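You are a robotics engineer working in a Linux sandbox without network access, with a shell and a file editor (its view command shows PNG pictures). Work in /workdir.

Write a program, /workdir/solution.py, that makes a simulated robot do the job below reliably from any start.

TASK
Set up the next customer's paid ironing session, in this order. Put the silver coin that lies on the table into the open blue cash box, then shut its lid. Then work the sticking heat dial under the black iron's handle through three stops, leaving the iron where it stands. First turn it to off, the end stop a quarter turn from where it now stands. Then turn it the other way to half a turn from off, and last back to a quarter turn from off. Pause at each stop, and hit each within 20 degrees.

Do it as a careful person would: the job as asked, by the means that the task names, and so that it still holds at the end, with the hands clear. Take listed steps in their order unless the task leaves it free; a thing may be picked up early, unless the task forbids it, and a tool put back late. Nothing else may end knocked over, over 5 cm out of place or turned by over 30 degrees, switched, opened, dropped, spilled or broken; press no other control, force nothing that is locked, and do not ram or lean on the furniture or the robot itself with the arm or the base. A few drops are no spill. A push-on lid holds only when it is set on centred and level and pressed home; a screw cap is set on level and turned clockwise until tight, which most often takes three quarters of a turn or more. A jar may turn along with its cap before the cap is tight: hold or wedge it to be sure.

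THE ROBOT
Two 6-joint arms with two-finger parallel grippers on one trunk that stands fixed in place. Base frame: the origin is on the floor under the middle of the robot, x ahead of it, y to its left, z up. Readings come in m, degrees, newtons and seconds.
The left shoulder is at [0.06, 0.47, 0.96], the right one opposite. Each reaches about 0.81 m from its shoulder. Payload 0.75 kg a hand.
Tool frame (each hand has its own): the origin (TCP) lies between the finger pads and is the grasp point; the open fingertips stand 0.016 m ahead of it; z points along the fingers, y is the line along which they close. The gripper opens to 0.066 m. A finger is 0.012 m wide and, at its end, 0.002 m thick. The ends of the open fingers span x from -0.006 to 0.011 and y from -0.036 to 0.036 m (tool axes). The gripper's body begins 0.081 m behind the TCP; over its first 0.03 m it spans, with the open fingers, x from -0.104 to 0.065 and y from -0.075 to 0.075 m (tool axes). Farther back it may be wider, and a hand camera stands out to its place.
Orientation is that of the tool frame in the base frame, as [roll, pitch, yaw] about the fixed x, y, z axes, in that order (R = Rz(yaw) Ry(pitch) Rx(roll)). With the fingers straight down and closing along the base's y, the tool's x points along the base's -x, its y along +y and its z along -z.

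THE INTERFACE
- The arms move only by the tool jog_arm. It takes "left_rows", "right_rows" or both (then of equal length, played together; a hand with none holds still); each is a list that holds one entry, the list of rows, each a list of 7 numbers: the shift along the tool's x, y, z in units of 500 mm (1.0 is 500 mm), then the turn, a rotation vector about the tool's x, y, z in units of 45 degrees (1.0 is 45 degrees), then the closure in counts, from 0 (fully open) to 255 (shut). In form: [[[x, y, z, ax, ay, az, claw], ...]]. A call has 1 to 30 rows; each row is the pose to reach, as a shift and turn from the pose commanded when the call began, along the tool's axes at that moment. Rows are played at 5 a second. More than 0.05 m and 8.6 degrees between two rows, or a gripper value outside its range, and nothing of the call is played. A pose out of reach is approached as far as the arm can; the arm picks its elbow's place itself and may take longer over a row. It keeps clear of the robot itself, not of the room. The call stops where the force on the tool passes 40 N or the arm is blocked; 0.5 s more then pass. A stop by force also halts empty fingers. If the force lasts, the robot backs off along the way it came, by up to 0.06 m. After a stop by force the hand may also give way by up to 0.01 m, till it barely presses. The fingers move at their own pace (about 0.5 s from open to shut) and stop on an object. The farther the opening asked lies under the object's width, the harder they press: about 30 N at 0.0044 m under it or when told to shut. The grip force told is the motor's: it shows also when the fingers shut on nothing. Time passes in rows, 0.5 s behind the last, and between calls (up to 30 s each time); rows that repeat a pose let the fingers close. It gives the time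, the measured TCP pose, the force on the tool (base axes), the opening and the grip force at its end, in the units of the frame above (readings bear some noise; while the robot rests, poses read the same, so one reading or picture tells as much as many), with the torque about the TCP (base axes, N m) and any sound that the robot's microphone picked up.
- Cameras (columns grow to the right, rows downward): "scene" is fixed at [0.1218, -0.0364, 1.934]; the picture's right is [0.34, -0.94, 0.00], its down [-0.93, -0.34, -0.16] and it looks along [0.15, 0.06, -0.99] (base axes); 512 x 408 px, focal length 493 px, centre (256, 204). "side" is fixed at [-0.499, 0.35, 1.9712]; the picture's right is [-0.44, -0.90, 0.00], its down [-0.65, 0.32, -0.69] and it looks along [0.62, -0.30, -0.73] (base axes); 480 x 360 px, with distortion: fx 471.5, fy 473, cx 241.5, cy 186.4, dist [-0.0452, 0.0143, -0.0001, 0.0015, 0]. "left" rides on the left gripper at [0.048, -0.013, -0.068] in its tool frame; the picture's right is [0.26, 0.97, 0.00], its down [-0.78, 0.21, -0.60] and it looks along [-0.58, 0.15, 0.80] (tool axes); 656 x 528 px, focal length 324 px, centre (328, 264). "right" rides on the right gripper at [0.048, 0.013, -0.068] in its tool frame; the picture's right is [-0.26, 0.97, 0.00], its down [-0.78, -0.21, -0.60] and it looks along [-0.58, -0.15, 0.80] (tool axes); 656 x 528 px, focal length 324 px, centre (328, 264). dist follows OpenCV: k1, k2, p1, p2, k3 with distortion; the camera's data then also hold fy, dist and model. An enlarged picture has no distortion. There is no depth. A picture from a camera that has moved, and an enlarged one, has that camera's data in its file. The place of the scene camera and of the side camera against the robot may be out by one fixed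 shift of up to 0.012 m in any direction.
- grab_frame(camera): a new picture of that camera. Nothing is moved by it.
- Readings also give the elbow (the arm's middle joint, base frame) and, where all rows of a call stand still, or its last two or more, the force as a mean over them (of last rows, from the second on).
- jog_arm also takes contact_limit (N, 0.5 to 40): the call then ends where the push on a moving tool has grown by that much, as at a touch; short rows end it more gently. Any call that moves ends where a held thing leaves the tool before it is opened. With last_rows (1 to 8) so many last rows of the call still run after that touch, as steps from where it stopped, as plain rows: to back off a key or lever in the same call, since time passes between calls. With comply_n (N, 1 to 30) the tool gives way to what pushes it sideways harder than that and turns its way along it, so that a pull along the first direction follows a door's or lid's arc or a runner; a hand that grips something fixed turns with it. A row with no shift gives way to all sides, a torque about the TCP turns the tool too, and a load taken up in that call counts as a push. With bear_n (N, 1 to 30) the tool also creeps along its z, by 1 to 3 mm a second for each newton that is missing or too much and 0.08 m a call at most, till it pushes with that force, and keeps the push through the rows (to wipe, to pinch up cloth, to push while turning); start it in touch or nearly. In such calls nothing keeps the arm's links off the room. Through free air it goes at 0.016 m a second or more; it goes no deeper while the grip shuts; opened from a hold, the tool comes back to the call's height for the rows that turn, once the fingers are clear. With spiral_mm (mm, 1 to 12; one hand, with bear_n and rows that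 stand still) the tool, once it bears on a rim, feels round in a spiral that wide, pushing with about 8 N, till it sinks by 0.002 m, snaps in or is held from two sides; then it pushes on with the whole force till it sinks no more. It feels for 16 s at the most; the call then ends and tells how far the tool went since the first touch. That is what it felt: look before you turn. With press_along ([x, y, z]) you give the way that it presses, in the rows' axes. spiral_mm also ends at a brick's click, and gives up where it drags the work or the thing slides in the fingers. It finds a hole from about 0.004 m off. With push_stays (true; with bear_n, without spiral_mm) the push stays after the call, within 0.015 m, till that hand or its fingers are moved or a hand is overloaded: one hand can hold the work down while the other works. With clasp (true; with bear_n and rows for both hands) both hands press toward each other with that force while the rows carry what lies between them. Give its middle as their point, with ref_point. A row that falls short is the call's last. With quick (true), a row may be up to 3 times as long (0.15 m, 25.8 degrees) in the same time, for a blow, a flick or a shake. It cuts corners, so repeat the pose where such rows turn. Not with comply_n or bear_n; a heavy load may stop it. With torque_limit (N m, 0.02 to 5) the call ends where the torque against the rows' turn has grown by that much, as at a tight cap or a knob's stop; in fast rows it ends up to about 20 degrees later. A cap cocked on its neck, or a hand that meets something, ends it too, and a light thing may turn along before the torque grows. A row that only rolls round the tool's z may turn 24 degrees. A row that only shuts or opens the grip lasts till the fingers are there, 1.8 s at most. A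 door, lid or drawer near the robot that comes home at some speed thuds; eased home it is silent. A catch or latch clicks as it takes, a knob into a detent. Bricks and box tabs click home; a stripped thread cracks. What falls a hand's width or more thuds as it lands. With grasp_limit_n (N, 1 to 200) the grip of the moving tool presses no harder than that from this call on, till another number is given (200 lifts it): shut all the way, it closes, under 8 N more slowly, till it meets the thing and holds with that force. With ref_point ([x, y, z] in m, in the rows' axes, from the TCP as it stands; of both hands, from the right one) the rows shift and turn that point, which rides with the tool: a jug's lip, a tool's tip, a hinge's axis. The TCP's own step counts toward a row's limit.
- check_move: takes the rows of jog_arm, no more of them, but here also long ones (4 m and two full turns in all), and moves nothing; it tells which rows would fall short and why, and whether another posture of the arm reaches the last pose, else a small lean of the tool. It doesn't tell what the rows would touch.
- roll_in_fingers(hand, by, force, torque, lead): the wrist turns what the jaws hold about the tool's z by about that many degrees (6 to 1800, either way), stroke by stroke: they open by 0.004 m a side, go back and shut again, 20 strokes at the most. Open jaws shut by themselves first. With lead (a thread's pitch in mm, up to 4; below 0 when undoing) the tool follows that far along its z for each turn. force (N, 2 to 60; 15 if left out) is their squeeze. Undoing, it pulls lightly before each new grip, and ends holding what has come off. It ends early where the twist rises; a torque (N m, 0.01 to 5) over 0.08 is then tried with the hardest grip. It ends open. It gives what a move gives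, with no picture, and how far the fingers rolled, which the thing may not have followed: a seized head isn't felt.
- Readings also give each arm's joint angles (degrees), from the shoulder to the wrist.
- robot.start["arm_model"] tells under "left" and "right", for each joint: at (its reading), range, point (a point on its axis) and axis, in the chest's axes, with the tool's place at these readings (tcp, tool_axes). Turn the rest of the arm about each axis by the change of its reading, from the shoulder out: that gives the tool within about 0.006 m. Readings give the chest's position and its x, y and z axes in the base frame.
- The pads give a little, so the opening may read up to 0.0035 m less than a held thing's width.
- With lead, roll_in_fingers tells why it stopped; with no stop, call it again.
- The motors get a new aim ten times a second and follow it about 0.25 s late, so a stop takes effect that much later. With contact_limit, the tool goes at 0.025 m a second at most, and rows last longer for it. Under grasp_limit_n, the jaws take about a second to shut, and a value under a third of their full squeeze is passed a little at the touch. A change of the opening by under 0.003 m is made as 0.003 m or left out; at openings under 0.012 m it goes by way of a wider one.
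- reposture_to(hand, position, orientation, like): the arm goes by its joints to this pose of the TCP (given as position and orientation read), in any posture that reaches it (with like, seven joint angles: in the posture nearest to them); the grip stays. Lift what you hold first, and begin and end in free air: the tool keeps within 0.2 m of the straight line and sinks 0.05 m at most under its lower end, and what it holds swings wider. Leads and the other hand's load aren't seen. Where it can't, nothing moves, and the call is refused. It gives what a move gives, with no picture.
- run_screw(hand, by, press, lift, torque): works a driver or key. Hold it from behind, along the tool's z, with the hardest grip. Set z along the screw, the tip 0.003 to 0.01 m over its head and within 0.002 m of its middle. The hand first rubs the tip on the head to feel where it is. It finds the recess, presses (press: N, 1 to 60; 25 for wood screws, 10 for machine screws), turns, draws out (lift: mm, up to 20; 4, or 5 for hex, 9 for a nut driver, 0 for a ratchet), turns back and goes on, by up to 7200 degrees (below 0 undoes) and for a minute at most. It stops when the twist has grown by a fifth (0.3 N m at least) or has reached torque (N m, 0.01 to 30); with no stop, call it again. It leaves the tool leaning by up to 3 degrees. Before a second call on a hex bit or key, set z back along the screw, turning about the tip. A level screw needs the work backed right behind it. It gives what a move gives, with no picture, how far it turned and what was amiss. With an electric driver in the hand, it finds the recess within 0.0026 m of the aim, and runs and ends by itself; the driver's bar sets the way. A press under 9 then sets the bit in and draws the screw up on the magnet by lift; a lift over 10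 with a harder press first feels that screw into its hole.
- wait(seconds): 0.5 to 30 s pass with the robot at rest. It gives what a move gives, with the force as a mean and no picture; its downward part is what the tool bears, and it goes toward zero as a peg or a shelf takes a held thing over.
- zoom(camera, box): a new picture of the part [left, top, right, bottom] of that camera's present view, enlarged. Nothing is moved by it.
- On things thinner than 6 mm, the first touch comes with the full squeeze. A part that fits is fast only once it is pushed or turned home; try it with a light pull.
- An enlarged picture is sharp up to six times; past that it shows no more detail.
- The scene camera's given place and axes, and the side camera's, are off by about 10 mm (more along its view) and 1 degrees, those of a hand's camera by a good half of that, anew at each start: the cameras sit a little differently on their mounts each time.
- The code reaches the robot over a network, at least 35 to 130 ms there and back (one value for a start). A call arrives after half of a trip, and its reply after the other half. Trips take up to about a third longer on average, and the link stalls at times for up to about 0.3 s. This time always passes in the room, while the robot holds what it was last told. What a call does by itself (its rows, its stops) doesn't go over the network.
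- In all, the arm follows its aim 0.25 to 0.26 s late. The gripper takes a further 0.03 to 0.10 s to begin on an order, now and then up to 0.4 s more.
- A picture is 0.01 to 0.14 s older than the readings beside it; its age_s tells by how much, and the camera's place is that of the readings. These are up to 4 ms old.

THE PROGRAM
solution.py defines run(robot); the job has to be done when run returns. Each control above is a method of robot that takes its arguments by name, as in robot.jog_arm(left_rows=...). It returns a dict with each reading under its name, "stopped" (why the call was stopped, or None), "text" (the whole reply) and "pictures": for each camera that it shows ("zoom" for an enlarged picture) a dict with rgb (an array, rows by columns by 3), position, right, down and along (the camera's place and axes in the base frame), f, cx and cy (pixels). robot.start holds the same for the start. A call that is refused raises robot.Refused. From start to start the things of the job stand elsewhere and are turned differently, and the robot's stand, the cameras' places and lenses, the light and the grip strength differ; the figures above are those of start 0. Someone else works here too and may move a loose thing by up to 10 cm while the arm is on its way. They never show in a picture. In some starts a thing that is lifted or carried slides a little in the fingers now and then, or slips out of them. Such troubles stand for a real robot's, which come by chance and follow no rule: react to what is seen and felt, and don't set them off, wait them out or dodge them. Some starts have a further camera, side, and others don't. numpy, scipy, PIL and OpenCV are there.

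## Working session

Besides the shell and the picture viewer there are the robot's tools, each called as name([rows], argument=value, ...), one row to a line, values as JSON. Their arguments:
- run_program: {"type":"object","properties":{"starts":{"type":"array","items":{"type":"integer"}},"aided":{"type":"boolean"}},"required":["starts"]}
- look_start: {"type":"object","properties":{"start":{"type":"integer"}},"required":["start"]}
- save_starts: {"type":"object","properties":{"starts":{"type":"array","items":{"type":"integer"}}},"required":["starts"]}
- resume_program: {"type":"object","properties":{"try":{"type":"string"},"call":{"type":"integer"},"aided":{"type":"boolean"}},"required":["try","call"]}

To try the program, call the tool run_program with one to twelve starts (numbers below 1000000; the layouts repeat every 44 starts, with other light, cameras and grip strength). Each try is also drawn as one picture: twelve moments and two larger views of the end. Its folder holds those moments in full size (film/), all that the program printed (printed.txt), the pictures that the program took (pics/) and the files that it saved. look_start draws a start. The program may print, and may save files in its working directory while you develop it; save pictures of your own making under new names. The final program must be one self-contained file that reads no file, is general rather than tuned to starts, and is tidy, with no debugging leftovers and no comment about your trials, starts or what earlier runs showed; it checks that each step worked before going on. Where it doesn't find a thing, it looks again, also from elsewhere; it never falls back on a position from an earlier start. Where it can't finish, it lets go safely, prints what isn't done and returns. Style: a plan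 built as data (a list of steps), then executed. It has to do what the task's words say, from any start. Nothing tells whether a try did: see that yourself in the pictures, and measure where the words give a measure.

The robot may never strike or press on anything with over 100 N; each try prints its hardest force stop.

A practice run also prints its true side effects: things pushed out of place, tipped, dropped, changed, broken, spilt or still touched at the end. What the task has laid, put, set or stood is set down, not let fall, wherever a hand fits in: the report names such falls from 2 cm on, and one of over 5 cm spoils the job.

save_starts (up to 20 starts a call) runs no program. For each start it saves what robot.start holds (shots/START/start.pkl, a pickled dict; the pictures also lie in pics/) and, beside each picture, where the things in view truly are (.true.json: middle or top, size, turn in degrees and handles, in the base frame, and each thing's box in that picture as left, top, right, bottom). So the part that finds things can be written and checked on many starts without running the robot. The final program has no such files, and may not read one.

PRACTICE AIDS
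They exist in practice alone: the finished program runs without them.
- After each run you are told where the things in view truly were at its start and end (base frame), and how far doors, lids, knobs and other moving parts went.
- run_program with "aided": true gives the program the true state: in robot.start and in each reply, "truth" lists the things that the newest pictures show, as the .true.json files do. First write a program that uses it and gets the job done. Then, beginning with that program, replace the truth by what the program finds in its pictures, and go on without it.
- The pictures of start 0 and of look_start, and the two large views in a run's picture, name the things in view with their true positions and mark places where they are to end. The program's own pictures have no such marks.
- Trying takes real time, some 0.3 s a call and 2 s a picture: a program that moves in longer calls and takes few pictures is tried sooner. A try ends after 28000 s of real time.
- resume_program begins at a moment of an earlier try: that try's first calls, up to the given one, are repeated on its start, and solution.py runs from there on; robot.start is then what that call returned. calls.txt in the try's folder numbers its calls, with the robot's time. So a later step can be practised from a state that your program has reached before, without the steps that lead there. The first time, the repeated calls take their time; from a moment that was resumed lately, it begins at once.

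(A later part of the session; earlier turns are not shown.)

```bash
cd /workdir && cat src/i_job.py | head -420
```

```text
# ---------------------------------------------------------------- the job

BOX_AREA, IRON_AREA = np.array([0.38, 0.2, TABLE_Z]), np.array([0.58, -0.22, TABLE_Z])
COIN_AREAS = [np.array([0.37, y, TABLE_Z]) for y in (-0.13, 0.15)]
COIN_SCALES = (0.8, 0.87, 0.93, 1, 1.07, 1.15, 1.24)
RELAY_COST, DRAG_COST = 50, 75


def unknown_up_to(z):
    return [Solid(np.zeros(3), np.eye(3), [0.18, -1, 0], [1, 1, z])]


def check(stopped, arm):
    if stopped:
        raise Failure(f"the {arm.name} arm was stopped: {stopped}")


class Job:
    """What is known of the room, and the steps that change it."""

    def __init__(self, robot):
        self.robot = robot
        self.arms = [Arm(robot, name) for name in ("left", "right")]
        self.box = self.iron = self.coin = self.index = self.dial_arm = self.stance = None
        self.measured_by, self.copper, self.latched = None, [], False

    @property
    def solids(self):
        return (self.box.solids if self.box else unknown_up_to(1.0)) + (self.iron.solids if self.iron else unknown_up_to(0.89))

    def other(self, arm):
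        return self.arms[arm is self.arms[0]]

    # ---- making room and looking

    def park(self, arm):
        p = arm.shoulder * [0, 1.2, 0] + [0.25, 0, 1.17]
        if np.linalg.norm(arm.p - p) > 0.03:
            arm.travel(p, tool_axes(arm.facing(p)), self.solids)

    def visit(self, arm, point, distance, aside):
        """Go to two places from which an arm's camera sees a point, one for each turn of the loop."""
        self.park(self.other(arm))
        visited = []
        for p, R in viewpoints(arm, point, distance, aside, self.solids):
            if len(visited) < 2 and all(np.linalg.norm(p - q) > 0.3 * distance for q in visited):
                visited.append(p)
                arm.travel(p, R, self.solids, claw=OPEN)
                yield

    def views(self, spots, radius):
        """Pictures of the table around some spots: from the fixed cameras first, then from the hands."""
        for arm in self.arms:
            self.park(arm)
        for camera, spot in product(("scene", "side"), spots):
            if camera in self.robot.start["pictures"]:
                yield View(enlarge(self.robot, camera, View(self.robot.start["pictures"][camera]), spot, radius)), spot
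        for spot in spots:
            for arm in sorted(self.arms, key=lambda arm: np.linalg.norm(arm.shoulder - spot)):
                for _ in self.visit(arm, spot, 0.44, 0.4):
                    yield arm.look(), spot

    def find_box(self):
        for view, spot in self.views([BOX_AREA], 0.4):
            box = find_box(view, spot, 0.3, self.box)
            dump("scenebox", view, self, None)
            if box:
                self.box = Box(view.on_plane(view.project(box.p), TABLE_Z), rot_z(bearing(box.R[:, 0])), box.lid)
                self.measured_by = None
                log("box", self.box.p, bearing(box.R[:, 0]), box.lid, view.fits[0][0])
                return
        raise Failure("the cash box is nowhere to be seen")

    def find_iron(self):
        for view, spot in self.views([IRON_AREA], 0.3):
            for score, iron in find_irons(view, spot, 0.28)[:1]:
                log("iron", iron.p, iron.heading, score)
                if score > 0.7:
                    self.iron = iron
                    return
        raise Failure("the iron is nowhere to be seen")

    def inspect_box(self, arm):
        """Measure the box with an arm's own camera, so that it is known as that arm reaches it."""
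        for _ in self.visit(arm, self.box.p + self.box.R @ [0, 0.02, 0.06], 0.36, 0.42):
            view = arm.look()
            box = find_box(view, self.box.p, 0.15, self.box)
            dump("inspect", view, self, arm)
            log("inspect", arm.name, box and (bearing(box.R[:, 0]), box.lid), [round(f[0]) for f in view.fits[:3]])
            if box:
                p, turn = arm.level(box.p, box.R[:, 2])
                self.box = Box(np.r_[p[:2], TABLE_Z], rot_z(bearing(turn @ box.R[:, 0])), box.lid)
                self.measured_by, self.copper = arm, copper_on_floor(view, box) if box.lid else []
                log("  box", self.box.p, np.degrees(arm.lean), len(self.copper))
                return True
        return False

    # ---- the coin

    def coin_guesses(self):
        """Where the coin was last seen, then whatever looks like it on the table."""
        if self.coin is not None:
            yield self.coin
            self.find_box()
        for view, spot in self.views(COIN_AREAS, 0.2):
            for contrast, middle in silver_discs(view, spot + UP * 0.002, 0.24)[:2]:
                if contrast > 0.22 and 0.19 < middle[0] < 0.6:
                    log("candidate", contrast, middle)
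                    yield np.r_[middle[:2], TABLE_Z]

    def sight_coin(self, arm, guess, radius):
        """The middle of the coin's underside as an arm's camera sees it near a guess, or None."""
        view = arm.look_at(guess, radius + 0.015)
        discs = silver_discs(view, guess + UP * 0.002, radius, COIN_SCALES)
        for contrast, middle in discs[:3] if view.scale(guess) > 2500 else ():
            face = fit_coin(view, middle)
            if face:
                coin = arm.level(*face)[0] - UP * 0.002
                log("  ring %.2f" % contrast, coin, np.degrees(arm.lean))
                return coin
        log("  no ring", discs[:1])
        if discs and discs[0][0] > 0.3:
            return view.on_plane(view.project(discs[0][1]), guess[2] + 0.002) - UP * 0.002
        return None

    def put_cost(self, arm):
        return pinch_stance(arm, box_spots(self.box, self.copper), self.solids)[0]

    def best_arm(self, coin):
        def cost(arm):
            take = pinch_stance(arm, [(0, coin)], self.solids)[0]
            if take > DRAG_COST:
                take = min(take, DRAG_COST + touch_stance(arm, [coin], self.solids)[0] / 2)
            log("  cost", arm.name, take, puts[arm])
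            return take + min(puts[arm], puts[self.other(arm)] + RELAY_COST)

        puts = {arm: self.put_cost(arm) for arm in self.arms}
        return min(self.arms, key=cost)

    def locate_coin(self):
        """Find the coin with the camera of the arm that is best placed for it. Returns that arm."""
        for guess in self.coin_guesses():
            arm = self.best_arm(guess)
            self.inspect_box(arm)
            for _ in self.visit(arm, guess, 0.25, 0.27):
                self.coin = self.sight_coin(arm, guess, 0.13)
                if self.coin is not None:
                    shift = (self.coin - guess) * [1, 1, 0]
                    if self.measured_by is not arm and np.linalg.norm(shift) < 0.05:
                        self.box, self.measured_by = Box(self.box.p + shift, self.box.R, self.box.lid), arm
                    return arm
        raise Failure("the coin is nowhere to be seen")

    def approach_coin(self, arm, R, claw):
        """Bring the fingertips to just above the coin, looking at it on the way."""
        arm.travel(*touching(self.coin, R, 0.09), self.solids, claw=claw)
        for back, radius, slack in ((0.09, 0.06, 0.025), (0.035, 0.03, 0.015), (0.012, 0.02, 0.012))[:2 if claw == SHUT else 3]:
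            arm.move(*touching(self.coin, R, back), within=0.003)
            seen = self.sight_coin(arm, self.coin, radius)
            if seen is None or np.linalg.norm((seen - self.coin)[:2]) > slack:
                raise Failure("the coin is not where it was")
            self.coin = seen

    def drag(self, arm):
        """Draw the coin out of a cramped place under the shut fingertips."""
        spots = [(np.linalg.norm(p - self.coin) * 200, p) for p in table_spots(self.box)]
        _, target = pinch_stance(arm, spots, self.solids)
        way = unit((target[0] - self.coin) * [1, 1, 0]) * 0.08 if target else np.zeros(3)
        cost, R = touch_stance(arm, [self.coin + way * share for share in (0, 0.5, 1)], self.solids)
        if R is None:
            raise Failure("no hand fits in at the coin")
        log("drag", arm.name, cost, way)
        self.approach_coin(arm, R, SHUT)
        arm.move(*touching(self.coin, R, 0.008), within=0.002, step=0.008)
        p, _ = arm.settle(*touching(self.coin + UP * 0.002, R))
        self.coin = self.coin + way
        check(arm.follow(line((p, R), (p + way, R), 0.004), push=-UP * 3), arm)
        arm.withdraw()

    def pinch(self, arm, R):
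        """Take the coin by its rim, with the fingertips resting on the table beside it."""
        self.approach_coin(arm, R, AJAR)
        ahead, aim = np.cross(R[:, 1], UP), self.coin
        for _ in range(4):
            arm.move(*touching(aim, R, 0.006), within=0.0012, step=0.005)
            p, _ = arm.settle(*touching(aim, R))
            seen = self.sight_coin(arm, arm.tip, 0.02)
            if seen is None:
                raise Failure("the coin is not between the fingers")
            miss = seen - arm.tip
            log("  miss", miss @ ahead * 1000, miss @ R[:, 1] * 1000)
            if abs(miss @ ahead) < (0.0013 if abs(R[2, 0]) > 0.25 else 0.002) and abs(miss @ R[:, 1]) < 0.005:
                break
            aim = np.r_[(aim + seen + miss)[:2] / 2, arm.tip[2]]
            arm.rise(0.006)
        else:
            raise Failure("the fingers do not come to rest beside the coin")
        check(arm.follow([(p - UP * 0.001, R)] * 2, push=-UP * 4, claw=SHUT), arm)
        arm.rise(0.012)
        log("  width", arm.width)
        if not arm.holds_coin:
            raise Failure("the fingers missed the coin")
        arm.move(*touching(aim, R, 0.05))

    def lay(self, arm, spots):
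        """Set the held coin down on the best of some spots, and see it lie there."""
        cost, stance = pinch_stance(arm, spots, self.solids)
        if stance is None:
            raise Failure("the hand does not fit in to lay the coin down")
        spot, R = stance
        log("lay", arm.name, round(cost), spot)
        arm.travel(*touching(spot, R, 0.09), self.solids)
        if self.box.holds(spot):
            dump("over", arm.look(), self, arm)
        for back in (0.05, 0.018):
            arm.move(*touching(spot, R, back), step=0.015)
            log("  w", arm.width)
        p, _ = arm.settle(*touching(spot, R), force=2.5)
        log("  rests", (p - touching(spot, R)[0])[2] * 1000, arm.width)
        self.coin = spot
        if not arm.holds_coin:
            raise Failure("the coin slipped from the fingers")
        arm.follow([(p + UP * 0.0005, R)] * 2)
        arm.follow([(p + UP * 0.001, R)] * 3, claw=AJAR)
        arm.withdraw()
        self.coin = self.sight_coin(arm, spot, 0.035)
        if self.coin is None:
            raise Failure("the coin is not to be seen where it was laid")

    def put_down(self):
        """Lay the coin on the table if a hand still holds it."""
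        for arm in self.arms:
            if arm.holds_coin:
                self.lay(arm, [(np.linalg.norm(p - arm.p) * 100, p) for p in table_spots(self.box)])

    def put_coin_in_box(self):
        self.put_down()
        for _ in range(5):
            arm = self.locate_coin()
            cost, stance = pinch_stance(arm, [(0, self.coin)], self.solids)
            log("pinch", arm.name, cost, stance and np.degrees(np.arcsin(-stance[1][2, 0])))
            if cost > DRAG_COST and self.box.holds(self.coin):
                return
            if cost > DRAG_COST:
                self.drag(arm)
                continue
            self.pinch(arm, stance[1])
            if self.put_cost(arm) < self.put_cost(self.other(arm)) + RELAY_COST:
                self.lay(arm, box_spots(self.box, self.copper))
                return
            costs = [(pinch_stance(self.other(arm), [(0, p)], self.solids)[0], p) for p in table_spots(self.box)]
            self.lay(arm, costs)
        raise Failure("the coin does not get to the box")

    # ---- the lid

    def measure_box(self, arm):
        if not self.inspect_box(arm):
            self.find_box()
            if not self.inspect_box(arm):
                raise Failure("the hand's camera does not find the cash box")

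    def tip_lid(self, arm):
        """Push the open lid from behind until it swings down."""
        box, clicks = self.box, arm.clicks
        cost, stance = lid_stance(arm, box)
        if stance is None:
            raise Failure("no hand fits in behind the lid")
        log("lid", arm.name, round(cost), stance[:2])
        p, R = lid_pose(box, stance, box.lid, LID_GAP)
        arm.travel(p - R[:, 2] * 0.04, R, self.solids, claw=SHUT)
        arm.move(p, R)
        arm.move(*lid_pose(box, stance, box.lid, 0.015), step=0.01)
        for angles in np.arange(box.lid + 4, 53, -2).reshape(4, -1):
            check(arm.follow([lid_pose(box, stance, angle) for angle in angles]), arm)
            log("  ", angles[-1], arm.clicks - clicks)
            if arm.clicks > clicks:
                break
        arm.withdraw()
        self.latched = arm.clicks > clicks

    def press_lid(self, arm):
        """Press the lowered lid home near its front edge."""
        point, clicks = self.box.p + self.box.R @ [0, -0.05, Box.HEIGHT + Box.LID_TOP], arm.clicks
        _, R = touch_stance(arm, [point], self.iron.solids)
        if R is None:
            raise Failure("no hand reaches the front of the lid")
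        arm.travel(*touching(point, R, 0.06), self.solids, claw=SHUT)
        arm.move(*touching(point, R, 0.025), step=0.01)
        p, _ = arm.settle(*touching(point, R))
        for force in (8, 14, 20, 27):
            if arm.clicks > clicks or arm.follow([(p - UP * 0.002, R)] * 3, push=-UP * force):
                break
        arm.withdraw()

    def shut_lid(self):
        arm = min(self.arms, key=lambda arm: lid_stance(arm, Box(self.box.p, self.box.R, Box.LID_OPEN))[0])
        self.measure_box(arm)
        if self.box.lid:
            self.tip_lid(arm)
            self.measure_box(arm)
        if self.box.lid:
            raise Failure("the lid is still open")
        if not self.latched:
            self.press_lid(arm)

    # ---- the dial

    def read_dial(self, arm, radius):
        """Learn where the dial is, and return its angle from off."""
        view = arm.look_at(self.iron.p, radius + 0.028)
        dial = find_dial(view, self.iron.p, radius)
        if dial is None:
            log("  no dial", view.quality)
            return None
        silk = bearing(dial[1][:, 0])
        mark = find_index_mark(view, dial, silk if self.index is None else self.index)
        self.index = mark if mark is not None else silk if self.index is None else self.index
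        heading = min((self.index, self.index + 180), key=lambda h: abs(wrap(h - self.iron.heading)))
        self.iron = Iron(arm.level(dial[0], dial[1][:, 2])[0], heading)
        log("  dial", self.iron.p, "index %.1f" % self.index, mark is not None, "angle %.1f" % (wrap(silk - self.index) + 90), "q %.1f" % view.quality, now(arm))
        return wrap(silk - self.index) + 90

    def reach_dial(self):
        """Bring shut fingertips to hover beside the dial."""
        arm = min(self.arms, key=lambda arm: dial_stance(arm, self.iron, self.box.solids)[0])
        self.park(self.other(arm))
        for distance in (0.22, 0.17, 0.26):
            _, stance = dial_stance(arm, self.iron, self.box.solids)
            if stance is None:
                break
            arm.travel(*arm.viewpoint(self.iron.p, distance, 0.27, stance[1], 30), self.solids, claw=SHUT)
            if self.read_dial(arm, 0.06) is not None:
                cost, self.stance = dial_stance(arm, self.iron, self.box.solids)
                log("dial", arm.name, round(cost), self.stance, arm.facing(self.iron.p))
                arm.move(*dial_pose(self.iron.p, self.stance, 0, DIAL_HOVER))
                self.dial_arm = arm
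                return
        self.find_iron()
        raise Failure("the dial is not to be seen")

    def stroke(self, arm, turn):
        """Drag the dial's top round with the fingertips. The arc keeps to wherever they have come to rest."""
        def at(*place):
            return dial_pose(self.iron.p, self.stance, *place)

        def contact():
            x, y, z = (arm.tip - self.iron.p) @ rot_z(self.stance[0])
            log("    tip", bearing([-x, -y]), z * 1e3, np.hypot(x, y) * 1e3, (arm.force @ rot_z(self.stance[0])).round(), now(arm))
            return bearing([-x, -y]), z, np.hypot(x, y)

        log("   stroke", turn)
        arm.move(*at(-turn / 2, 0.014))
        arm.move(*at(-turn / 2, 0.004), within=0.001, step=0.004)
        contact()
        stopped = arm.follow([at(-turn / 2, z) for z in (0.0025, 0.001, 0, 0, 0)], push=np.outer([0, 0, 0.3, 0.7, 1], -UP * 5))
        angle, height, radius = contact()
        start, lag = angle, 0
        for goal in start + turn * np.array([0.35, 0.7, 1, 1]):
            if stopped or abs(lag) > 20 or (start + turn - angle) * np.sign(turn) < 4:
                break
            radius += np.clip(DIAL_ARM - radius, -0.0005, 0.0005)
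            arc = np.linspace(angle + lag, goal + lag, 5)[[1, 2, 3, 4, 4]]
            stopped = arm.follow([at(a, height - 0.0005, radius) for a in arc], push=-UP * 5)
            angle, height, radius = contact()
            lag = (arc[-1] - angle + lag) / 2
        arm.follow([at(angle, height + z, radius) for z in (0, 0.002, 0.005, 0.009, 0.014)])
        arm.move(*at(0, DIAL_HOVER))

    def turn_dial(self, target):
        if self.dial_arm is None:
            self.reach_dial()
        for _ in range(10):
            angle = self.read_dial(self.dial_arm, 0.022)
            if angle is None:
                raise Failure("the dial cannot be read")
            if abs(target - angle) < 8:
                self.robot.wait(seconds=2.5)
                return
            turn = (target - angle) / DIAL_FOLLOWS
            self.stroke(self.dial_arm, turn / np.ceil(abs(turn) / (2 * DIAL_SWING)))
        raise Failure("the dial does not follow")

    # ---- ending a step

    def back_out(self):
        """Draw the hands back from whatever they are near."""
        self.dial_arm = None
        for arm in self.arms:
            if arm.room([(arm.p, arm.R)], [*self.solids, TABLE])[0] < 0.03 and arm.p[2] < 1.05:
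                arm.withdraw()

    def clear_hands(self):
        self.back_out()
        self.put_down()
        for arm in self.arms:
            self.park(arm)


Step = namedtuple("Step", "goal action arguments tries")

PLAN = [
    Step("find the cash box", Job.find_box, (), 1),
    Step("find the iron", Job.find_iron, (), 1),
    Step("put the coin into the cash box", Job.put_coin_in_box, (), 8),
    Step("shut the lid", Job.shut_lid, (), 3),
    Step("turn the dial to off", Job.turn_dial, (0,), 3),
    Step("turn the dial to half a turn from off", Job.turn_dial, (180,), 3),
    Step("turn the dial back to a quarter turn from off", Job.turn_dial, (90,), 3),
    Step("take the hands clear", Job.clear_hands, (), 2),
]


def attempt(job, step):
    for _ in range(step.tries):
        try:
            step.action(job, *step.arguments)
            return True
```

```bash
cd /workdir && cat src/i_job.py | tail -n +421; cat dev/log.py dev/mk.sh dev/load.py
```

```text
        except (Failure, job.robot.Refused) as trouble:
            print(f"Trying to {step.goal}: {trouble}.")
            job.back_out()
    return False


def run(robot):
    job = Job(robot)
    for done, step in enumerate(PLAN):
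        if not attempt(job, step):
            print("Not done: " + "; ".join(step.goal for step in PLAN[done:]) + ".")
            attempt(job, PLAN[-1])
            return
    print("Done.")


import os
def _fmt(x):
    if isinstance(x,(float,np.floating)): return '%.3g'%x if abs(x)<100 else '%.0f'%x
    if isinstance(x,np.ndarray): return '['+' '.join('%.3f'%k if np.abs(x).max()<1.3 else '%.1f'%k for k in x.ravel())+']'
    if isinstance(x,(tuple,list)): return '('+' '.join(_fmt(k) for k in x)+')'
    return str(x)
def log(*a):
    with open('log.txt','a') as f: f.write(' '.join(_fmt(x) for x in a)+'\n')
def now(arm):
    return [t.get('now') for t in arm.reply.get('truth',[]) if 'dial' in t['name']][:1]
import builtins
def print(*a):
    builtins.print(*a); log('!!',*a)
import pickle
_n=[0]
def dump(tag,view,job,arm):
    _n[0]+=1; b=job.box
    pickle.dump(dict(picture=view.picture,position=view.position,axes=view.axes,free=view.free.astype(np.uint8),doubt=view.doubt,box=b and (b.p,b.R,b.lid),arm=arm and (arm.name,arm.p,arm.R,arm.width),truth=arm and arm.reply.get('truth')),open('%s_%02d.pkl'%(tag,_n[0]),'wb'))
#!/bin/bash
cd /workdir; cat "$@" > solution.py
import sys,glob,pickle,time,json
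src=''.join(open(f).read() for f in sorted(glob.glob('/workdir/src/[a-y]_*.py')))
exec(compile(src,'src','exec'))
np.set_printoptions(precision=4,suppress=True,linewidth=170)
def tile(ims,cols,out='/workdir/dev/t.png',sc=1,gamma=1):
    H=max(i.shape[0] for i in ims);W=max(i.shape[1] for i in ims); o=[]
    for i in ims:
        if i.ndim==2: i=np.dstack([np.clip(i,0,255).astype(np.uint8)]*3)
        c=np.zeros((H,W,3),np.uint8); c[:i.shape[0],:i.shape[1]]=i; c=(255*(c/255.)**gamma).astype(np.uint8)
        o.append(cv2.resize(c,None,fx=sc,fy=sc,interpolation=cv2.INTER_AREA if sc<1 else cv2.INTER_LINEAR))
    while len(o)%cols: o.append(o[0]*0)
    cv2.imwrite(out,np.vstack([np.hstack(o[i:i+cols]) for i in range(0,len(o),cols)])[...,::-1])
def lab(im,t):
    if im.ndim==2: im=np.dstack([np.clip(im,0,255).astype(np.uint8)]*3)
    im=np.ascontiguousarray(im).copy(); cv2.putText(im,str(t),(4,20),0,0.6,(255,255,0),2); return im
```

```bash
cd /workdir && cat src/d_dial.py src/e_coin.py src/f_box.py src/g_iron.py
```

```text
# ---------------------------------------------------------------- reading the dial

# The dial's frame has its origin in the middle of its top and x through SILK; all words read along y.
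DIAL_Z = 0.836
DIAL_WORDS = {"SILK": (15.9, 0, 5.0), "COTTON": (-15.9, 0, 2.8),  # middle and letter height, mm
              "OFF": (0, 16.0, 4.0), "WOOL": (0, -15.9, 2.48)}
GLYPHS = {"O": (0.06, 1.01, 1.13), "F": (0.1, 0.73, 0.89), "S": (0.04, 0.87, 0.97), "I": (0.1, 0.21, 0.4),
          "L": (0.1, 0.75, 0.89), "K": (0.1, 0.94, 1.05), "W": (0, 1.37, 1.37), "C": (0.06, 0.95, 1.05),
          "T": (0.02, 0.86, 0.89), "N": (0.1, 0.85, 1.05)}  # bearing, width and advance, in letter heights
LETTER_PX = 40


def word_bitmap(word, softness):
    """A word in sans-serif capitals, blurred by softness (mm), and the size of its pixels (mm)."""
    h = LETTER_PX
    bitmap, x = np.zeros((2 * h, int(sum(GLYPHS[c][2] for c in word) * h) + h), np.float32), 0.5
    for letter in word:
        lead, width, advance = GLYPHS[letter]
        sheet = cv2.putText(np.zeros((200, 200), np.uint8), letter, (20, 150), cv2.FONT_HERSHEY_SIMPLEX, 4, 255, 17)
        u, v, du, dv = cv2.boundingRect(sheet)
        left, width = round((x + lead) * h), round(width * h)
        bitmap[h // 2:h // 2 + h, left:left + width] = cv2.resize(
            sheet[v:v + dv, u:u + du], (width, h), interpolation=cv2.INTER_AREA) / 255
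        x += advance
    pixel = DIAL_WORDS[word][2] / h
    return blur(bitmap, softness / pixel), pixel


def word_samples(word, softness):
    """Points of the dial's top around a word, and the ink there with zero mean and unit norm."""
    bitmap, pixel = word_bitmap(word, softness)
    stride = max(1, round(max(softness, 0.25) / pixel))
    v, u = (k.ravel() for k in np.mgrid[0:bitmap.shape[0]:stride, 0:bitmap.shape[1]:stride])
    x, y, _ = DIAL_WORDS[word]
    points = np.stack([x + (v + 0.5 - bitmap.shape[0] / 2) * pixel, y + (u + 0.5 - bitmap.shape[1] / 2) * pixel, 0 * v], -1)
    return points / 1000, unit(bitmap[v, u] - bitmap[v, u].mean())


def dial_template(step):
    n = int(24 / step)
    x, y = np.meshgrid(np.arange(-n, n + 1) * step, np.arange(n, -n - 1, -1) * step)
    template = 0
    for word, (wx, wy, _) in DIAL_WORDS.items():
        bitmap, pixel = word_bitmap(word, step)
        template = template + sample(bitmap, np.stack([y - wy, x - wx], -1) / pixel + np.array(bitmap.shape[::-1]) / 2)
    return template - blur(template, 5)


def white_ink(view, radius):
    """How much each pixel stands out as a bright stroke thinner than twice the radius (pixels)."""
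    grey = blur(view.rgb.min(2), 0.7)
    ground = cv2.morphologyEx(grey, cv2.MORPH_OPEN, disc(radius))
    return np.tanh((grey - ground) / (0.6 * ground + 15))


def find_dial(view, guess, radius):
    """The pose of the dial's top from the words printed on it, or None."""
    per_mm = view.scale(guess) / 1000
    ink, template = white_ink(view, per_mm), dial_template(0.5)
    n, candidates = len(template) // 2, []
    for depth in (0.92, 1, 1.08):
        middle = view.position + (guess - view.position) * depth
        plan, points = view.from_above(blur(ink, 0.4 * per_mm), middle, radius + 0.025, 0.0005)
        for yaw in range(0, 360, 5):
            turned = cv2.warpAffine(template, cv2.getRotationMatrix2D((n, n), yaw, 1), template.shape)
            _, peak, _, (u, v) = cv2.minMaxLoc(cv2.matchTemplate(plan, turned, cv2.TM_CCORR))
            candidates.append((peak, yaw, points[v + n, u + n]))
    levels = [(softness, blur(ink, 0.8 * softness * per_mm), [word_samples(w, softness) for w in DIAL_WORDS])
              for softness in (0.6, 0.3, 0.15)]
    tried, best = [], (1.0, None)
    for _, yaw, middle in sorted(candidates, key=lambda c: -c[0]):
        sight = unit(middle - view.position)
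        if any(abs(wrap(yaw - a)) < 15 and np.linalg.norm(np.cross(sight, middle - m)) < 0.004 for a, m in tried):
            continue
        tried.append((yaw, middle))
        across = unit(np.cross(sight, UP))
        basis = np.array([across * 0.0005, np.cross(sight, across) * 0.0005, sight * 0.004])

        def pose(x):
            return middle + x[:3] @ basis, rot([x[4] * 0.03, x[5] * 0.03, 0]) @ rot_z(yaw + 2 * x[3])

        def cost(x):
            (p, R), total = pose(x), 0.005 * (x[4] ** 2 + x[5] ** 2)
            for points, pattern in words:
                seen = view.sample(image, p + points @ R.T)
                seen -= seen.mean()
                total -= (max(seen @ pattern, 0) / (np.linalg.norm(seen) + 0.01 * np.sqrt(len(seen)))) ** 2
            return total

        x = np.zeros(6)
        for softness, image, words in levels:
            x = polish(cost, x, 2 * softness).x
        best = max(best, (-cost(x), pose(x)), key=lambda b: b[0])
        if best[0] > 1.5 or len(tried) == 4:
            break
    view.quality = best[0]
    return best[1]


def find_index_mark(view, dial, expected):
    """Bearing from the dial to the white mark on the iron's deck, within 20 degrees of expected, or None."""
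    p, R = dial
    level = rot(np.cross(UP, R[:, 2]))
    ink = white_ink(view, 0.002 * view.scale(p))
    angles = expected + np.arange(-20, 20.1, 0.5)
    strips = np.array([[[r, side, -0.0087] for r in np.linspace(0.030, 0.034, 5)] for side in (0, -0.0025, 0.0025)])
    seen = np.array([view.sample(ink, p + strips @ (level @ rot_z(a)).T).mean(1) for a in angles])
    contrast = blur((seen[:, 0] - seen[:, 1:].max(1))[None], 2)[0]
    view.mark = contrast.max()
    return angles[contrast.argmax()] if contrast.max() > 0.3 else None




# ---------------------------------------------------------------- finding the coin

COIN_RADIUS, COIN_RING, COIN_Z = 0.012, 0.00875, TABLE_Z + 0.002


def silver_discs(view, middle, half, scales=(1.0,)):
    """Coin-sized grey discs that are lighter than their ground all round: [(contrast, middle)], best first."""
    step = max(half / 250, 0.0005)
    smooth = blur(view.rgb, max(0.5 * step * view.scale(middle), 0.3)) + 8
    plan, points = view.from_above(smooth, middle, half + 0.02, step)
    light, tint = np.log(plan.min(2) + 1), np.log((plan.max(2) + 1) / (plan.min(2) + 1))
    visible, found = view.shows(points), []
    for scale in scales:
        radius = COIN_RADIUS * scale / step
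        gap = max(0.0012, 0.9 / view.scale(middle)) / step

        def shifted(way, distance):
            return cv2.warpAffine(light, np.c_[np.eye(2), way[:2] * distance], light.shape[::-1])

        steps = np.sort([shifted(way, radius - gap) - shifted(way, radius + gap) for way in circle(20)], 0)
        face = disc(0.7 * radius).astype(np.float32)
        grey = cv2.filter2D(tint, -1, face / face.sum()) < 0.5
        whole = cv2.erode(visible.astype(np.uint8), disc(radius + gap), borderValue=0) > 0
        contrast = np.tanh(steps[1:10]).mean(0) * (grey & whole)
        for v, u in np.argwhere((contrast > 0.05) & (contrast == cv2.dilate(contrast, disc(radius)))):
            found.append((contrast[v, u], view.position + (points[v, u] - view.position) / scale))
    return sorted(found, key=lambda disc: -disc[0])


def fit_coin(view, middle):
    """The middle and normal of the coin's face from the ring printed on it, or None."""
    grey = np.log(view.rgb.mean(2) + 5.0)
    sigma = max(0.0001 * view.scale(middle), 0.8)
    dark, ways = blur(grey, 2.2 * sigma) - blur(grey, sigma), circle(90)
    sight = unit(middle - view.position)
    across = unit(np.cross(sight, view.axes[:, 1]))
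    basis = np.array([across * 0.001, np.cross(sight, across) * 0.001, sight * 0.005])

    def pose(x):
        return middle + x[:3] @ basis, rot([x[3] * 0.05, x[4] * 0.05, 0])

    def ring(x, radii=COIN_RING):
        p, R = pose(x)
        return p + (ways @ R.T) * radii

    def misfit(x):
        p, R = pose(x)
        flat = View(view.picture, (view.position - p) @ R, R.T @ view.axes).on_plane(pixels, 0)
        return (np.linalg.norm(flat, axis=1) - COIN_RING) / 0.00003

    x = np.zeros(5)
    for reach in (0.0013, 0.0005, 0.0002):
        radii = COIN_RING + np.linspace(-reach, reach, 81)
        seen = view.project(ring(x, radii[:, None, None]))
        depth = sample(dark, seen)
        pixels, clear = seen[depth.argmax(0), np.arange(len(ways))], depth.max(0) > 0.01
        x = least_squares(lambda x: np.r_[misfit(x) * clear, x[3:]], x, loss="cauchy", f_scale=reach / 0.0002).x
    share = np.mean(clear & (np.abs(misfit(x)) < 2))
    p, R = pose(x)
    view.share = share
    return (p, R[:, 2]) if share > 0.7 else None


# ---------------------------------------------------------------- finding the cash box

class Box:
    """The cash box: p is the middle of its foot, y of R points to the hinge, lid is the lid's angle."""
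    HALF, HEIGHT, FLOOR = np.array([0.1235, 0.082]), 0.053, 0.004
    HINGE, LID_OPEN = np.array([0, 0.087, 0.0525]), 105
    LID_LENGTH, LID_DEPTH, LID_TOP = 0.171, 0.0215, 0.03  # the lid's wall is LID_DEPTH high, its top bulges to LID_TOP

    def __init__(self, p, R, lid):
        self.p, self.R, self.lid = p, R, lid
        self.hinge, self.lid_axes = p + R @ self.HINGE, R @ rot([-np.radians(lid), 0, 0])
        self.body = Solid(p, R, [*-self.HALF, 0], [*self.HALF, self.HEIGHT])
        self.cover = Solid(self.hinge, self.lid_axes, [-self.HALF[0], -self.LID_LENGTH, 0],
                           [self.HALF[0], self.HALF[1] - self.HINGE[1], self.LID_DEPTH])

    @property
    def walls(self):
        (x, y), z = self.HALF + 0.002, self.HEIGHT
        spans = [((-x, -y), (x, 0.01 - y)), ((-x, y - 0.01), (x, y)), ((-x, -y), (0.01 - x, y)), ((x - 0.01, -y), (x, y))]
        return [Solid(self.p, self.R, [*low, 0], [*high, z]) for low, high in spans]

    @property
    def solids(self):
        """The walls, the lid with its lip, and the lid's handle."""
        return self.walls + [Solid(self.hinge, self.lid_axes, [-0.125, -0.175, 0], [0.125, 0, self.LID_TOP]),
                             Solid(self.hinge, self.lid_axes, [-0.048, -0.093, 0], [0.048, -0.081, 0.046])]

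    def holds(self, point):
        return self.body.distance(np.r_[point[:2], self.body.middle[2]]) < 0

    def marks(self, eye):
        """The edges of the floor that show through the opening, or the handle and hinges of a shut lid."""
        x, y = np.eye(3)[:2]
        if self.lid == 0:
            runs = [((0, 0, 0.094), x, 7), ((-0.06, 0.088, 0.053), x, 3), ((0.06, 0.088, 0.053), x, 3)]
        else:
            runs = [run for s in (-1, 1) for run in (((0, s * 0.074, 0.005), x, 17), ((s * 0.115, 0, 0.005), y, 11))]
        edges = np.vstack([edge_run(self.p + self.R @ middle, self.R @ way, count) for middle, way, count in runs])
        rays = (eye - edges[:, :3]) @ self.R
        at_rim = (edges[:, :3] - self.p) @ self.R + rays * (self.HEIGHT - self.FLOOR) / rays[:, 2:]
        return edges[(np.abs(at_rim[:, :2]) < self.HALF - 0.004).all(1) | (self.lid == 0)]

    def edges(self, view):
        """The points and directions of the edges that a view would show."""
        eye = view.position
        rim, lid = self.body.edges(eye, 1), self.cover.edges(eye, -1)
        lower = np.vstack([rim[(self.body.local(rim[:, :3])[:, 2] > 0) & (self.lid > 0)], self.marks(eye)])
        edges = np.vstack([lower[~self.cover.hides(lower[:, :3], eye)], lid[~self.body.hides(lid[:, :3], eye)]])
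        return np.hsplit(edges[view.sample(view.free, edges[:, :3]) > 0.99], 2)


def edge_tensor(rgb, sigma):
    """How strongly the colours change along x, across both and along y."""
    slopes = gradient(np.log(rgb + 15.0), sigma)
    gx, gy = slopes[..., 0], slopes[..., 1]
    return np.stack([(gx * gx).mean(2), (gx * gy).mean(2), (gy * gy).mean(2)], -1)


def edge_strength(tensor, normals):
    """From 0 to 1, how clearly an edge runs square to each normal."""
    nx, ny = normals[..., 0], normals[..., 1]
    across = tensor[..., 0] * nx * nx + 2 * tensor[..., 1] * nx * ny + tensor[..., 2] * ny * ny
    along = tensor[..., 0] + tensor[..., 2] - across
    return np.tanh(np.sqrt(np.maximum(across - 6 * along, 0)) / 0.2)


def blue_paint(view):
    """From 0 to 1, whether a pixel may be the box's paint, glare included."""
    r, g, b = np.moveaxis(blur(view.rgb, 1) + 3, -1, 0)
    return np.clip(np.maximum((np.log(b * b / (r * g)) / 2 - 0.2) / 0.2, (b - 200) / 30 * (b >= r)), 0, 1)


def rim_candidates(view, blue, middle, half):
    """Places and turns at which most of a blue rectangle of the rim's size shows, best first."""
    step, found = 0.003, []
    middle = np.r_[middle[:2], TABLE_Z + Box.HEIGHT]
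    plan, points = view.from_above(blur(view.rgb, max(0.4 * step * view.scale(middle), 0.3)), middle, half + 0.15, step)
    known = cv2.erode(view.sample(view.free, points), disc(2))
    layers = np.dstack([edge_tensor(plan, 0.8), 1 - view.sample(blue, points)]) * known[..., None]
    (a, b), n = np.round(Box.HALF / step).astype(int), len(plan) // 2
    for yaw in range(0, 180, 3):
        turned = cv2.warpAffine(layers, cv2.getRotationMatrix2D((n, n), -yaw, 1), known.shape)
        c, s = np.cos(np.radians(yaw)), np.sin(np.radians(yaw))
        long = cv2.blur(cv2.dilate(edge_strength(turned, np.array([s, c])), np.ones((3, 1))), (2 * a - 4, 1))
        short = cv2.blur(cv2.dilate(edge_strength(turned, np.array([c, -s])), np.ones((1, 3))), (1, 2 * b - 4))
        common = np.roll(short, a, 1) + np.roll(short, -a, 1) - 3 * cv2.blur(turned[..., 3], (2 * a - 4, 2 * b - 4))
        for side in (-b, b):
            score = common + 1.5 * np.roll(long, side, 0) + 0.3 * np.roll(long, -side, 0)
            for v, u in np.argwhere((score > 0.8) & (score == cv2.dilate(score, np.ones((7, 7))))):
                found.append((score[v, u], middle + rot_z(yaw) @ [u - n, n - v, 0] * step, yaw))
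    kept = []
    for _, p, yaw in sorted(found, key=lambda c: -c[0]):
        if len(kept) < 8 and all(np.linalg.norm(p - q) > 0.012 or abs(wrap(2 * (yaw - a))) > 14 for q, a in kept):
            kept.append((p, yaw))
    return kept


def fit_box(view, start, tensor, blue, lean=(0, 0, 0)):
    """Fit a box to the edges of a picture, letting the camera be a little out. Returns (support, box)."""
    sight, slack = start.p + UP * Box.HEIGHT - view.position, np.array([0.03, 0.03, 0.01])

    def moved(x):
        swing = rot(x[:3] * view.doubt)
        return view.position + swing @ (start.p + x[3:6] * slack - view.position), swing @ rot_z(5 * x[6]) @ start.R

    x = np.r_[lean, np.cross(sight, lean) * view.doubt / slack, 0]
    box = Box(*moved(x), start.lid)
    for reach in (0.016, 0.012, 0.008, 0.005, 0.003, 0.002):
        points, directions = box.edges(view)
        if len(points) < 20:
            return 0, box
        local, pixels, normals = (points - box.p) @ box.R, view.project(points), edge_normals(view, points, directions)
        span, steps = np.maximum(reach * view.scale(points), 1.5), np.linspace(-1, 1, 33)
        near = pixels[:, None] + (span[:, None] * steps)[..., None] * normals[:, None]
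        strength = edge_strength(sample(tensor, near) / 9, normals[:, None]) * (1 - 0.5 * steps ** 2)
        targets, weights = near[np.arange(len(near)), strength.argmax(1)], np.tanh(6 * strength.max(1))

        def misfit(x):
            p, R = moved(x)
            gaps = ((view.project(p + local @ R.T) - targets) * normals).sum(1) / np.maximum(0.25 * span, 0.7)
            return np.r_[np.sign(gaps) * np.sqrt(np.log1p(gaps ** 2)) * weights, x]

        x = least_squares(misfit, x, max_nfev=8).x
        box = Box(*moved(x), box.lid)
    return box_support(view, box, tensor, blue) - x @ x / 2, box


def box_support(view, box, tensor, blue):
    """Edge points of a box that the picture bears out, less those it does not and less ground that is not blue."""
    points, directions = box.edges(view)
    pixels, normals, metre = view.project(points), edge_normals(view, points, directions), view.scale(points)
    near = pixels[:, None] + np.outer(np.maximum(0.0015 * metre, 0.7), np.linspace(-1, 1, 5))[..., None] * normals[:, None]
    crowd = np.exp(-(np.linalg.norm(pixels[:, None] - pixels, axis=-1) / (0.007 * metre)) ** 2).sum(1)
    faces = np.array([solid.middle + solid.R @ (solid.half * (i, j, 0)) for solid in (box.body, box.cover)
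                      for i in np.linspace(-0.85, 0.85, 7) for j in np.linspace(-0.8, 0.8, 5)])
    return (((edge_strength(sample(tensor, near), normals[:, None]).max(1) - 0.3) / crowd).sum()
            - view.sample((1 - blue) * view.free, faces).sum())


def box_layers(view, middle):
    return edge_tensor(view.rgb, max(0.0008 * view.scale(middle), 0.8)) * view.free[..., None], blue_paint(view)


def find_box(view, middle, half, known=None):
    """The cash box as it stands before the camera, or None. A box seen earlier tells a shut one's hinge side."""
    tensor, blue = box_layers(view, middle)
    guesses = [Box(known.p, known.R, lid) for lid in (0, Box.LID_OPEN)] if known else []
    for (rim, yaw), turn, lid in product(rim_candidates(view, blue, middle, half), (0, 180), (0, Box.LID_OPEN)):
        p, R = rim if lid else view.on_plane(view.project(rim), rim[2] + Box.LID_DEPTH / 2), rot_z(yaw + turn)
        if lid or known is None or R[:, 1] @ known.R[:, 1] > 0:
            guesses.append(Box(np.r_[p[:2], TABLE_Z], R, lid))
    fits = sorted(((*fit_box(view, guess, tensor, blue), guess) for guess in guesses), key=lambda fit: -fit[0])
    fits += [(*fit_box(view, guess, tensor, blue, lean), guess) for *_, guess in fits[:2] for lean in 1.2 * circle(4)]
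    view.fits = sorted(fits, key=lambda fit: -fit[0])
    support, box, _ = max(fits, key=lambda fit: fit[0], default=(0, None, None))
    return box if box and support > (32 if box.lid else 20) else None


def copper_on_floor(view, box):
    """Points of the box's floor, in its own frame, that show copper instead of paint."""
    floor = np.array(list(product(np.arange(-0.1, 0.101, 0.008), np.arange(-0.064, 0.065, 0.008), [Box.FLOOR])))
    red, _, blue = view.sample(blur(view.rgb, 2), box.p + floor @ box.R.T).T
    return floor[red > 1.5 * blue + 15]


# ---------------------------------------------------------------- finding the iron

class Iron:
    """The iron: p is the middle of its dial's top, heading the way that its nose points."""
    HANDLE_Z, LABEL_AHEAD = 0.888, 0.055

    def __init__(self, p, heading):
        self.p, self.heading, self.R = p, heading, rot_z(heading)
        self.solids = [Solid(p, self.R, [-0.107, -0.056, -0.056], [0.137, 0.056, -0.006]),
                       Solid(p, self.R, [-0.107, -0.016, 0.026], [0.08, 0.016, 0.052]),
                       Solid(p, self.R, [-0.107, -0.045, -0.01], [-0.075, 0.045, 0.052]),
                       Solid(p, self.R, [0.04, -0.02, -0.01], [0.085, 0.02, 0.052])]


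def patch(x0, x1, y0, y1, z=0):
    x, y = np.meshgrid(np.linspace(x0, x1, 6), np.linspace(y0, y1, 3))
    return np.stack([x.ravel(), y.ravel(), np.full(x.size, z)], -1) / 1000


IRON_PATCHES = np.array([  # mm from the label's middle: label, its dark border, handle, cord sleeve, chrome sides
    *(patch(x, x + 16, y, y + 2) for x in (-18, 2) for y in (-6, 4)),
    patch(-20, 20, 11, 13), patch(-20, 20, -13, -11), patch(26, 30, -6, 6), patch(-33, -27, -7, 7),
    patch(-125, -35, -9, 9), patch(-125, -121, -45, -25, -12),
    *(patch(-110, 20, y, y + 16, -80) for y in (-50, 34))])


def find_irons(view, middle, half):
    """Where a white label sits on the end of a black handle: [(score, iron)], best first."""
    step, found = 0.002, []
    middle = np.r_[middle[:2], Iron.HANDLE_Z]
    pixels = step * view.scale(middle)
    smooth = blur(view.rgb, max(0.4 * pixels, 0.3)) + 20
    white, tint = np.sqrt(smooth.min(2) / 275), np.log(smooth.max(2) / smooth.min(2))
    busy = np.minimum(blur(np.abs(white - blur(white, 2 * pixels)), 3 * pixels), 0.08)
    layers = np.dstack([white, np.clip(tint - 0.2, 0, 0.3), busy, np.ones_like(white)]) * view.free[..., None]
    plan, points = view.from_above(layers, middle, half, step)
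    lumps = blur(cv2.morphologyEx(plan[..., 0], cv2.MORPH_TOPHAT, disc(7)) * (plan[..., 0] > 0.6), 2.5)
    peaks = np.argwhere((lumps > 0.08) & (lumps == cv2.dilate(lumps, disc(5))))
    shifts = np.array([(x, y, 0) for x in np.arange(-14, 15, 2) for y in np.arange(-4, 5, 2)]) / 1000
    headings = np.arange(0, 360, 4)
    spots = np.einsum("hij,spkj->hspki", np.array([rot_z(h) for h in headings]), shifts[:, None, None] + IRON_PATCHES)
    for v, u in sorted(peaks, key=lambda peak: -lumps[tuple(peak)])[:12]:
        white, tint, busy, shown = np.moveaxis(view.sample(layers, points[v, u] + spots).mean(-2), -1, 0)
        label, border = white[..., :4], white[..., 4:8] + 1 - shown[..., 4:8]
        score = (label.min(-1) + label.mean(-1) - border.max(-1) - border.mean(-1) + white[..., 9] - white[..., 8]
                 - 2 * tint[..., 8] + shown[..., 8] + 5 * busy[..., 10:].max(-1) - 1)
        h, s = np.unravel_index(score.argmax(), score.shape)
        dial = points[v, u] + rot_z(headings[h]) @ (shifts[s] - [Iron.LABEL_AHEAD, 0, 0])
        found.append((score[h, s], Iron(np.r_[dial[:2], DIAL_Z], headings[h])))
    return sorted(found, key=lambda iron: -iron[0])
```

```bash
cd /workdir && cat dev/summ2.py dev/tp.py dev/show.py; ls runs/029_start35 runs/029_start35/pics | head -80; cat runs/029_start35/log.txt | head -60
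```

```text
import json,pickle,glob,numpy as np
def truth(s):
    T={}
    for f in sorted(glob.glob(f'/workdir/shots/{s}/pics/*.true.json')):
        for t in json.load(open(f))['things']:
            n=t['name']
            if n=='coin' and t['centre'][2]>0.7825: n='copper'
            T.setdefault(n,t)
    return T
if __name__=='__main__':
  for s in range(44):
    T=truth(s)
    c=T.get('coin');b=T.get('cash box');l=T.get('cash box lid');di=T.get("iron's heat dial");i=T.get('iron')
    d=pickle.load(open(f'shots/{s}/start.pkl','rb'))
    print(s,'coin',c and c['centre'][:2],'box',b and (b['centre'][:2],b['yaw']),'lid',l and (l['centre'][:2],l['now']),'iron',i and (i['centre'][:2],i['yaw']), 'L',np.round(d['left_position'],2),'R',np.round(d['right_position'],2))
  print(json.dumps(truth(1)))
from tb import *
r=FR(); r.start=pickle.load(open('/workdir/shots/1/start.pkl','rb')); arms=[Arm(r,'left'),Arm(r,'right')]
def world(s):
    T=truth(s); return Box(np.array([*T['cash box']['centre'][:2],0.78]),rot_z(T['cash box']['yaw']),105),np.array([*T['coin']['centre'][:2],.78])
if __name__=='__main__':
  for s in [int(k) for k in sys.argv[1:]] or range(44):
    box,C=world(s); t=time.time(); o=''
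    for a in arms:
        c,st=pinch_stance(a,[(0,C)],box.solids); o+=' %s pick %s'%(a.name[0].upper(),'%.0f(%d,%d)'%(c,wrap(st[1]-a.facing(C)),st[2]) if st else '-')
        c,st=pinch_stance(a,box_spots(box),box.solids); o+=' put %s'%('%.0f(%d,%d)'%(c,wrap(st[1]-a.facing(st[0])),st[2]) if st else '-')
        c,st=lid_stance(a,box); o+=' lid %s'%('%.0f(%.2f,%.2f,%d)'%(c,st[0],st[1],np.degrees(np.arccos(-st[2][2,2]))) if st else '-')
    print(s,o,'%.1fs'%(time.time()-t))
from load import *
import os
# show.py cols scale run:name ...
cols,sc=int(sys.argv[1]),float(sys.argv[2]); ims=[]
for a in sys.argv[3:]:
    r,n=a.split(':')
    for k in n.split(','):
        for f in sorted(glob.glob(f'/workdir/runs/{r}/pics/{int(k):03d}_*.png')):
            im=cv2.imread(f)[...,::-1]; im=cv2.resize(im,(656,int(656*im.shape[0]/im.shape[1])))
            ims.append(lab(im,r+' '+os.path.basename(f)[:-4]))
tile(ims,cols,sc=sc,gamma=0.7)
runs/029_start35:
calls.txt
film
film.png
inspect_02.pkl
inspect_03.pkl
inspect_04.pkl
inspect_05.pkl
inspect_06.pkl
inspect_07.pkl
inspect_08.pkl
inspect_09.pkl
inspect_10.pkl
inspect_11.pkl
inspect_12.pkl
inspect_13.pkl
inspect_14.pkl
inspect_15.pkl
inspect_16.pkl
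log.txt
pics
printed.txt
scenebox_01.pkl
solution.py

runs/029_start35/pics:
000_left.json
000_left.png
000_right.json
000_right.png
000_scene.json
000_scene.png
000_side.json
000_side.png
004_zoom.json
004_zoom.png
005_zoom.json
005_zoom.png
006_zoom.json
006_zoom.png
009_right.json
009_right.png
011_zoom.json
011_zoom.png
016_zoom.json
016_zoom.png
018_zoom.json
018_zoom.png
032_left.json
032_left.png
035_zoom.json
035_zoom.png
041_right.json
041_right.png
043_zoom.json
043_zoom.png
049_zoom.json
049_zoom.png
051_zoom.json
051_zoom.png
065_left.json
065_left.png
068_zoom.json
068_zoom.png
073_right.json
073_right.png
076_zoom.json
076_zoom.png
079_zoom.json
079_zoom.png
081_zoom.json
081_zoom.png
094_left.json
094_left.png
096_zoom.json
096_zoom.png
101_right.json
101_right.png
103_zoom.json
103_zoom.png
box [0.330 0.239 0.780] -104 105 69
iron [0.627 -0.166 0.836] 100 1.12
candidate 0.304 [0.465 0.094 0.782]
  cost left inf 32.4
  cost right 119 inf
inspect right (-106 105) (50 50 50)
  box [0.334 0.234 0.780] [-3.7 -2.4 0.0] 3
  no ring ((0.359 [0.463 0.093 0.782]))
pinch right inf None
drag right 140 [-0.023 -0.077 0.000]
  no ring ((0.383 [0.465 0.095 0.766]))
  no ring ((0.384 [0.465 0.092 0.771]))
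  cost left 56.2 33.9
  cost right 36.9 inf
inspect left (-107 105) (74 74 74)
  box [0.332 0.232 0.780] [2.3 -2.3 0.0] 4
  no ring ((0.392 [0.461 0.073 0.795]))
pinch left inf None
!! Trying to put the coin into the cash box: no hand fits in at the coin.
  cost left inf 33.6
  cost right 119 inf
inspect right (-105 105) (51 51 51)
  box [0.334 0.234 0.780] [-3.6 -2.5 0.0] 3
  no ring ((0.381 [0.467 0.091 0.782]))
pinch right inf None
drag right 123 [-0.025 -0.076 0.000]
  no ring ((0.37 [0.465 0.095 0.766]))
  no ring ((0.376 [0.464 0.091 0.771]))
  cost left 53.6 34
  cost right 36 inf
inspect left (-107 105) (73 73 73)
  box [0.331 0.231 0.780] [2.5 -2.5 0.0] 4
  no ring ((0.385 [0.459 0.073 0.795]))
pinch left inf None
!! Trying to put the coin into the cash box: no hand fits in at the coin.
  cost left inf 33.7
  cost right 119 inf
inspect right (-105 105) (50 49 49)
  box [0.335 0.234 0.780] [-3.4 -2.5 0.0] 3
  no ring ((0.365 [0.467 0.090 0.782]))
pinch right inf None
drag right 121 [-0.026 -0.076 0.000]
  no ring ((0.392 [0.465 0.094 0.766]))
  no ring ((0.381 [0.464 0.091 0.771]))
  cost left 53.3 34.1
  cost right 35.8 inf
inspect left (-107 105) (72 72 72)
  box [0.330 0.231 0.780] [2.6 -2.7 0.0] 4
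  no ring ((0.366 [0.459 0.073 0.795]))
pinch left inf None
!! Trying to put the coin into the cash box: no hand fits in at the coin.
  cost left inf 33.7
  cost right 119 inf
inspect right (-105 105) (52 52 51)
  box [0.334 0.235 0.780] [-3.6 -2.5 0.0] 3
  no ring ((0.371 [0.468 0.090 0.782]))
pinch right inf None
drag right 121 [-0.026 -0.076 0.000]
  no ring ((0.38 [0.465 0.095 0.766]))
  no ring ((0.392 [0.465 0.092 0.771]))
```

```bash
cd /workdir && python dev/show.py 3 0.75 029_start35:5,9,11,16,18,35 && sed -n 10,34p runs/029_start35/calls.txt | cut -c1-260
```

```text
10 28.7 s jog_arm
11 29.7 s jog_arm
12 30.7 s jog_arm
13 30.8 s zoom
14 32.5 s jog_arm
15 32.6 s zoom
16 34.4 s jog_arm
17 35.4 s jog_arm
18 36.4 s jog_arm
19 39.4 s jog_arm
20 41.4 s jog_arm
21 46.0 s jog_arm
22 48.4 s jog_arm
23 58.2 s jog_arm
24 61.8 s jog_arm
25 61.9 s grab_frame
26 67.1 s jog_arm
27 67.1 s zoom
28 81.8 s jog_arm
29 83.0 s jog_arm
30 89.0 s jog_arm
31 89.1 s grab_frame
32 93.1 s jog_arm
33 93.1 s zoom
34 99.5 s jog_arm
```

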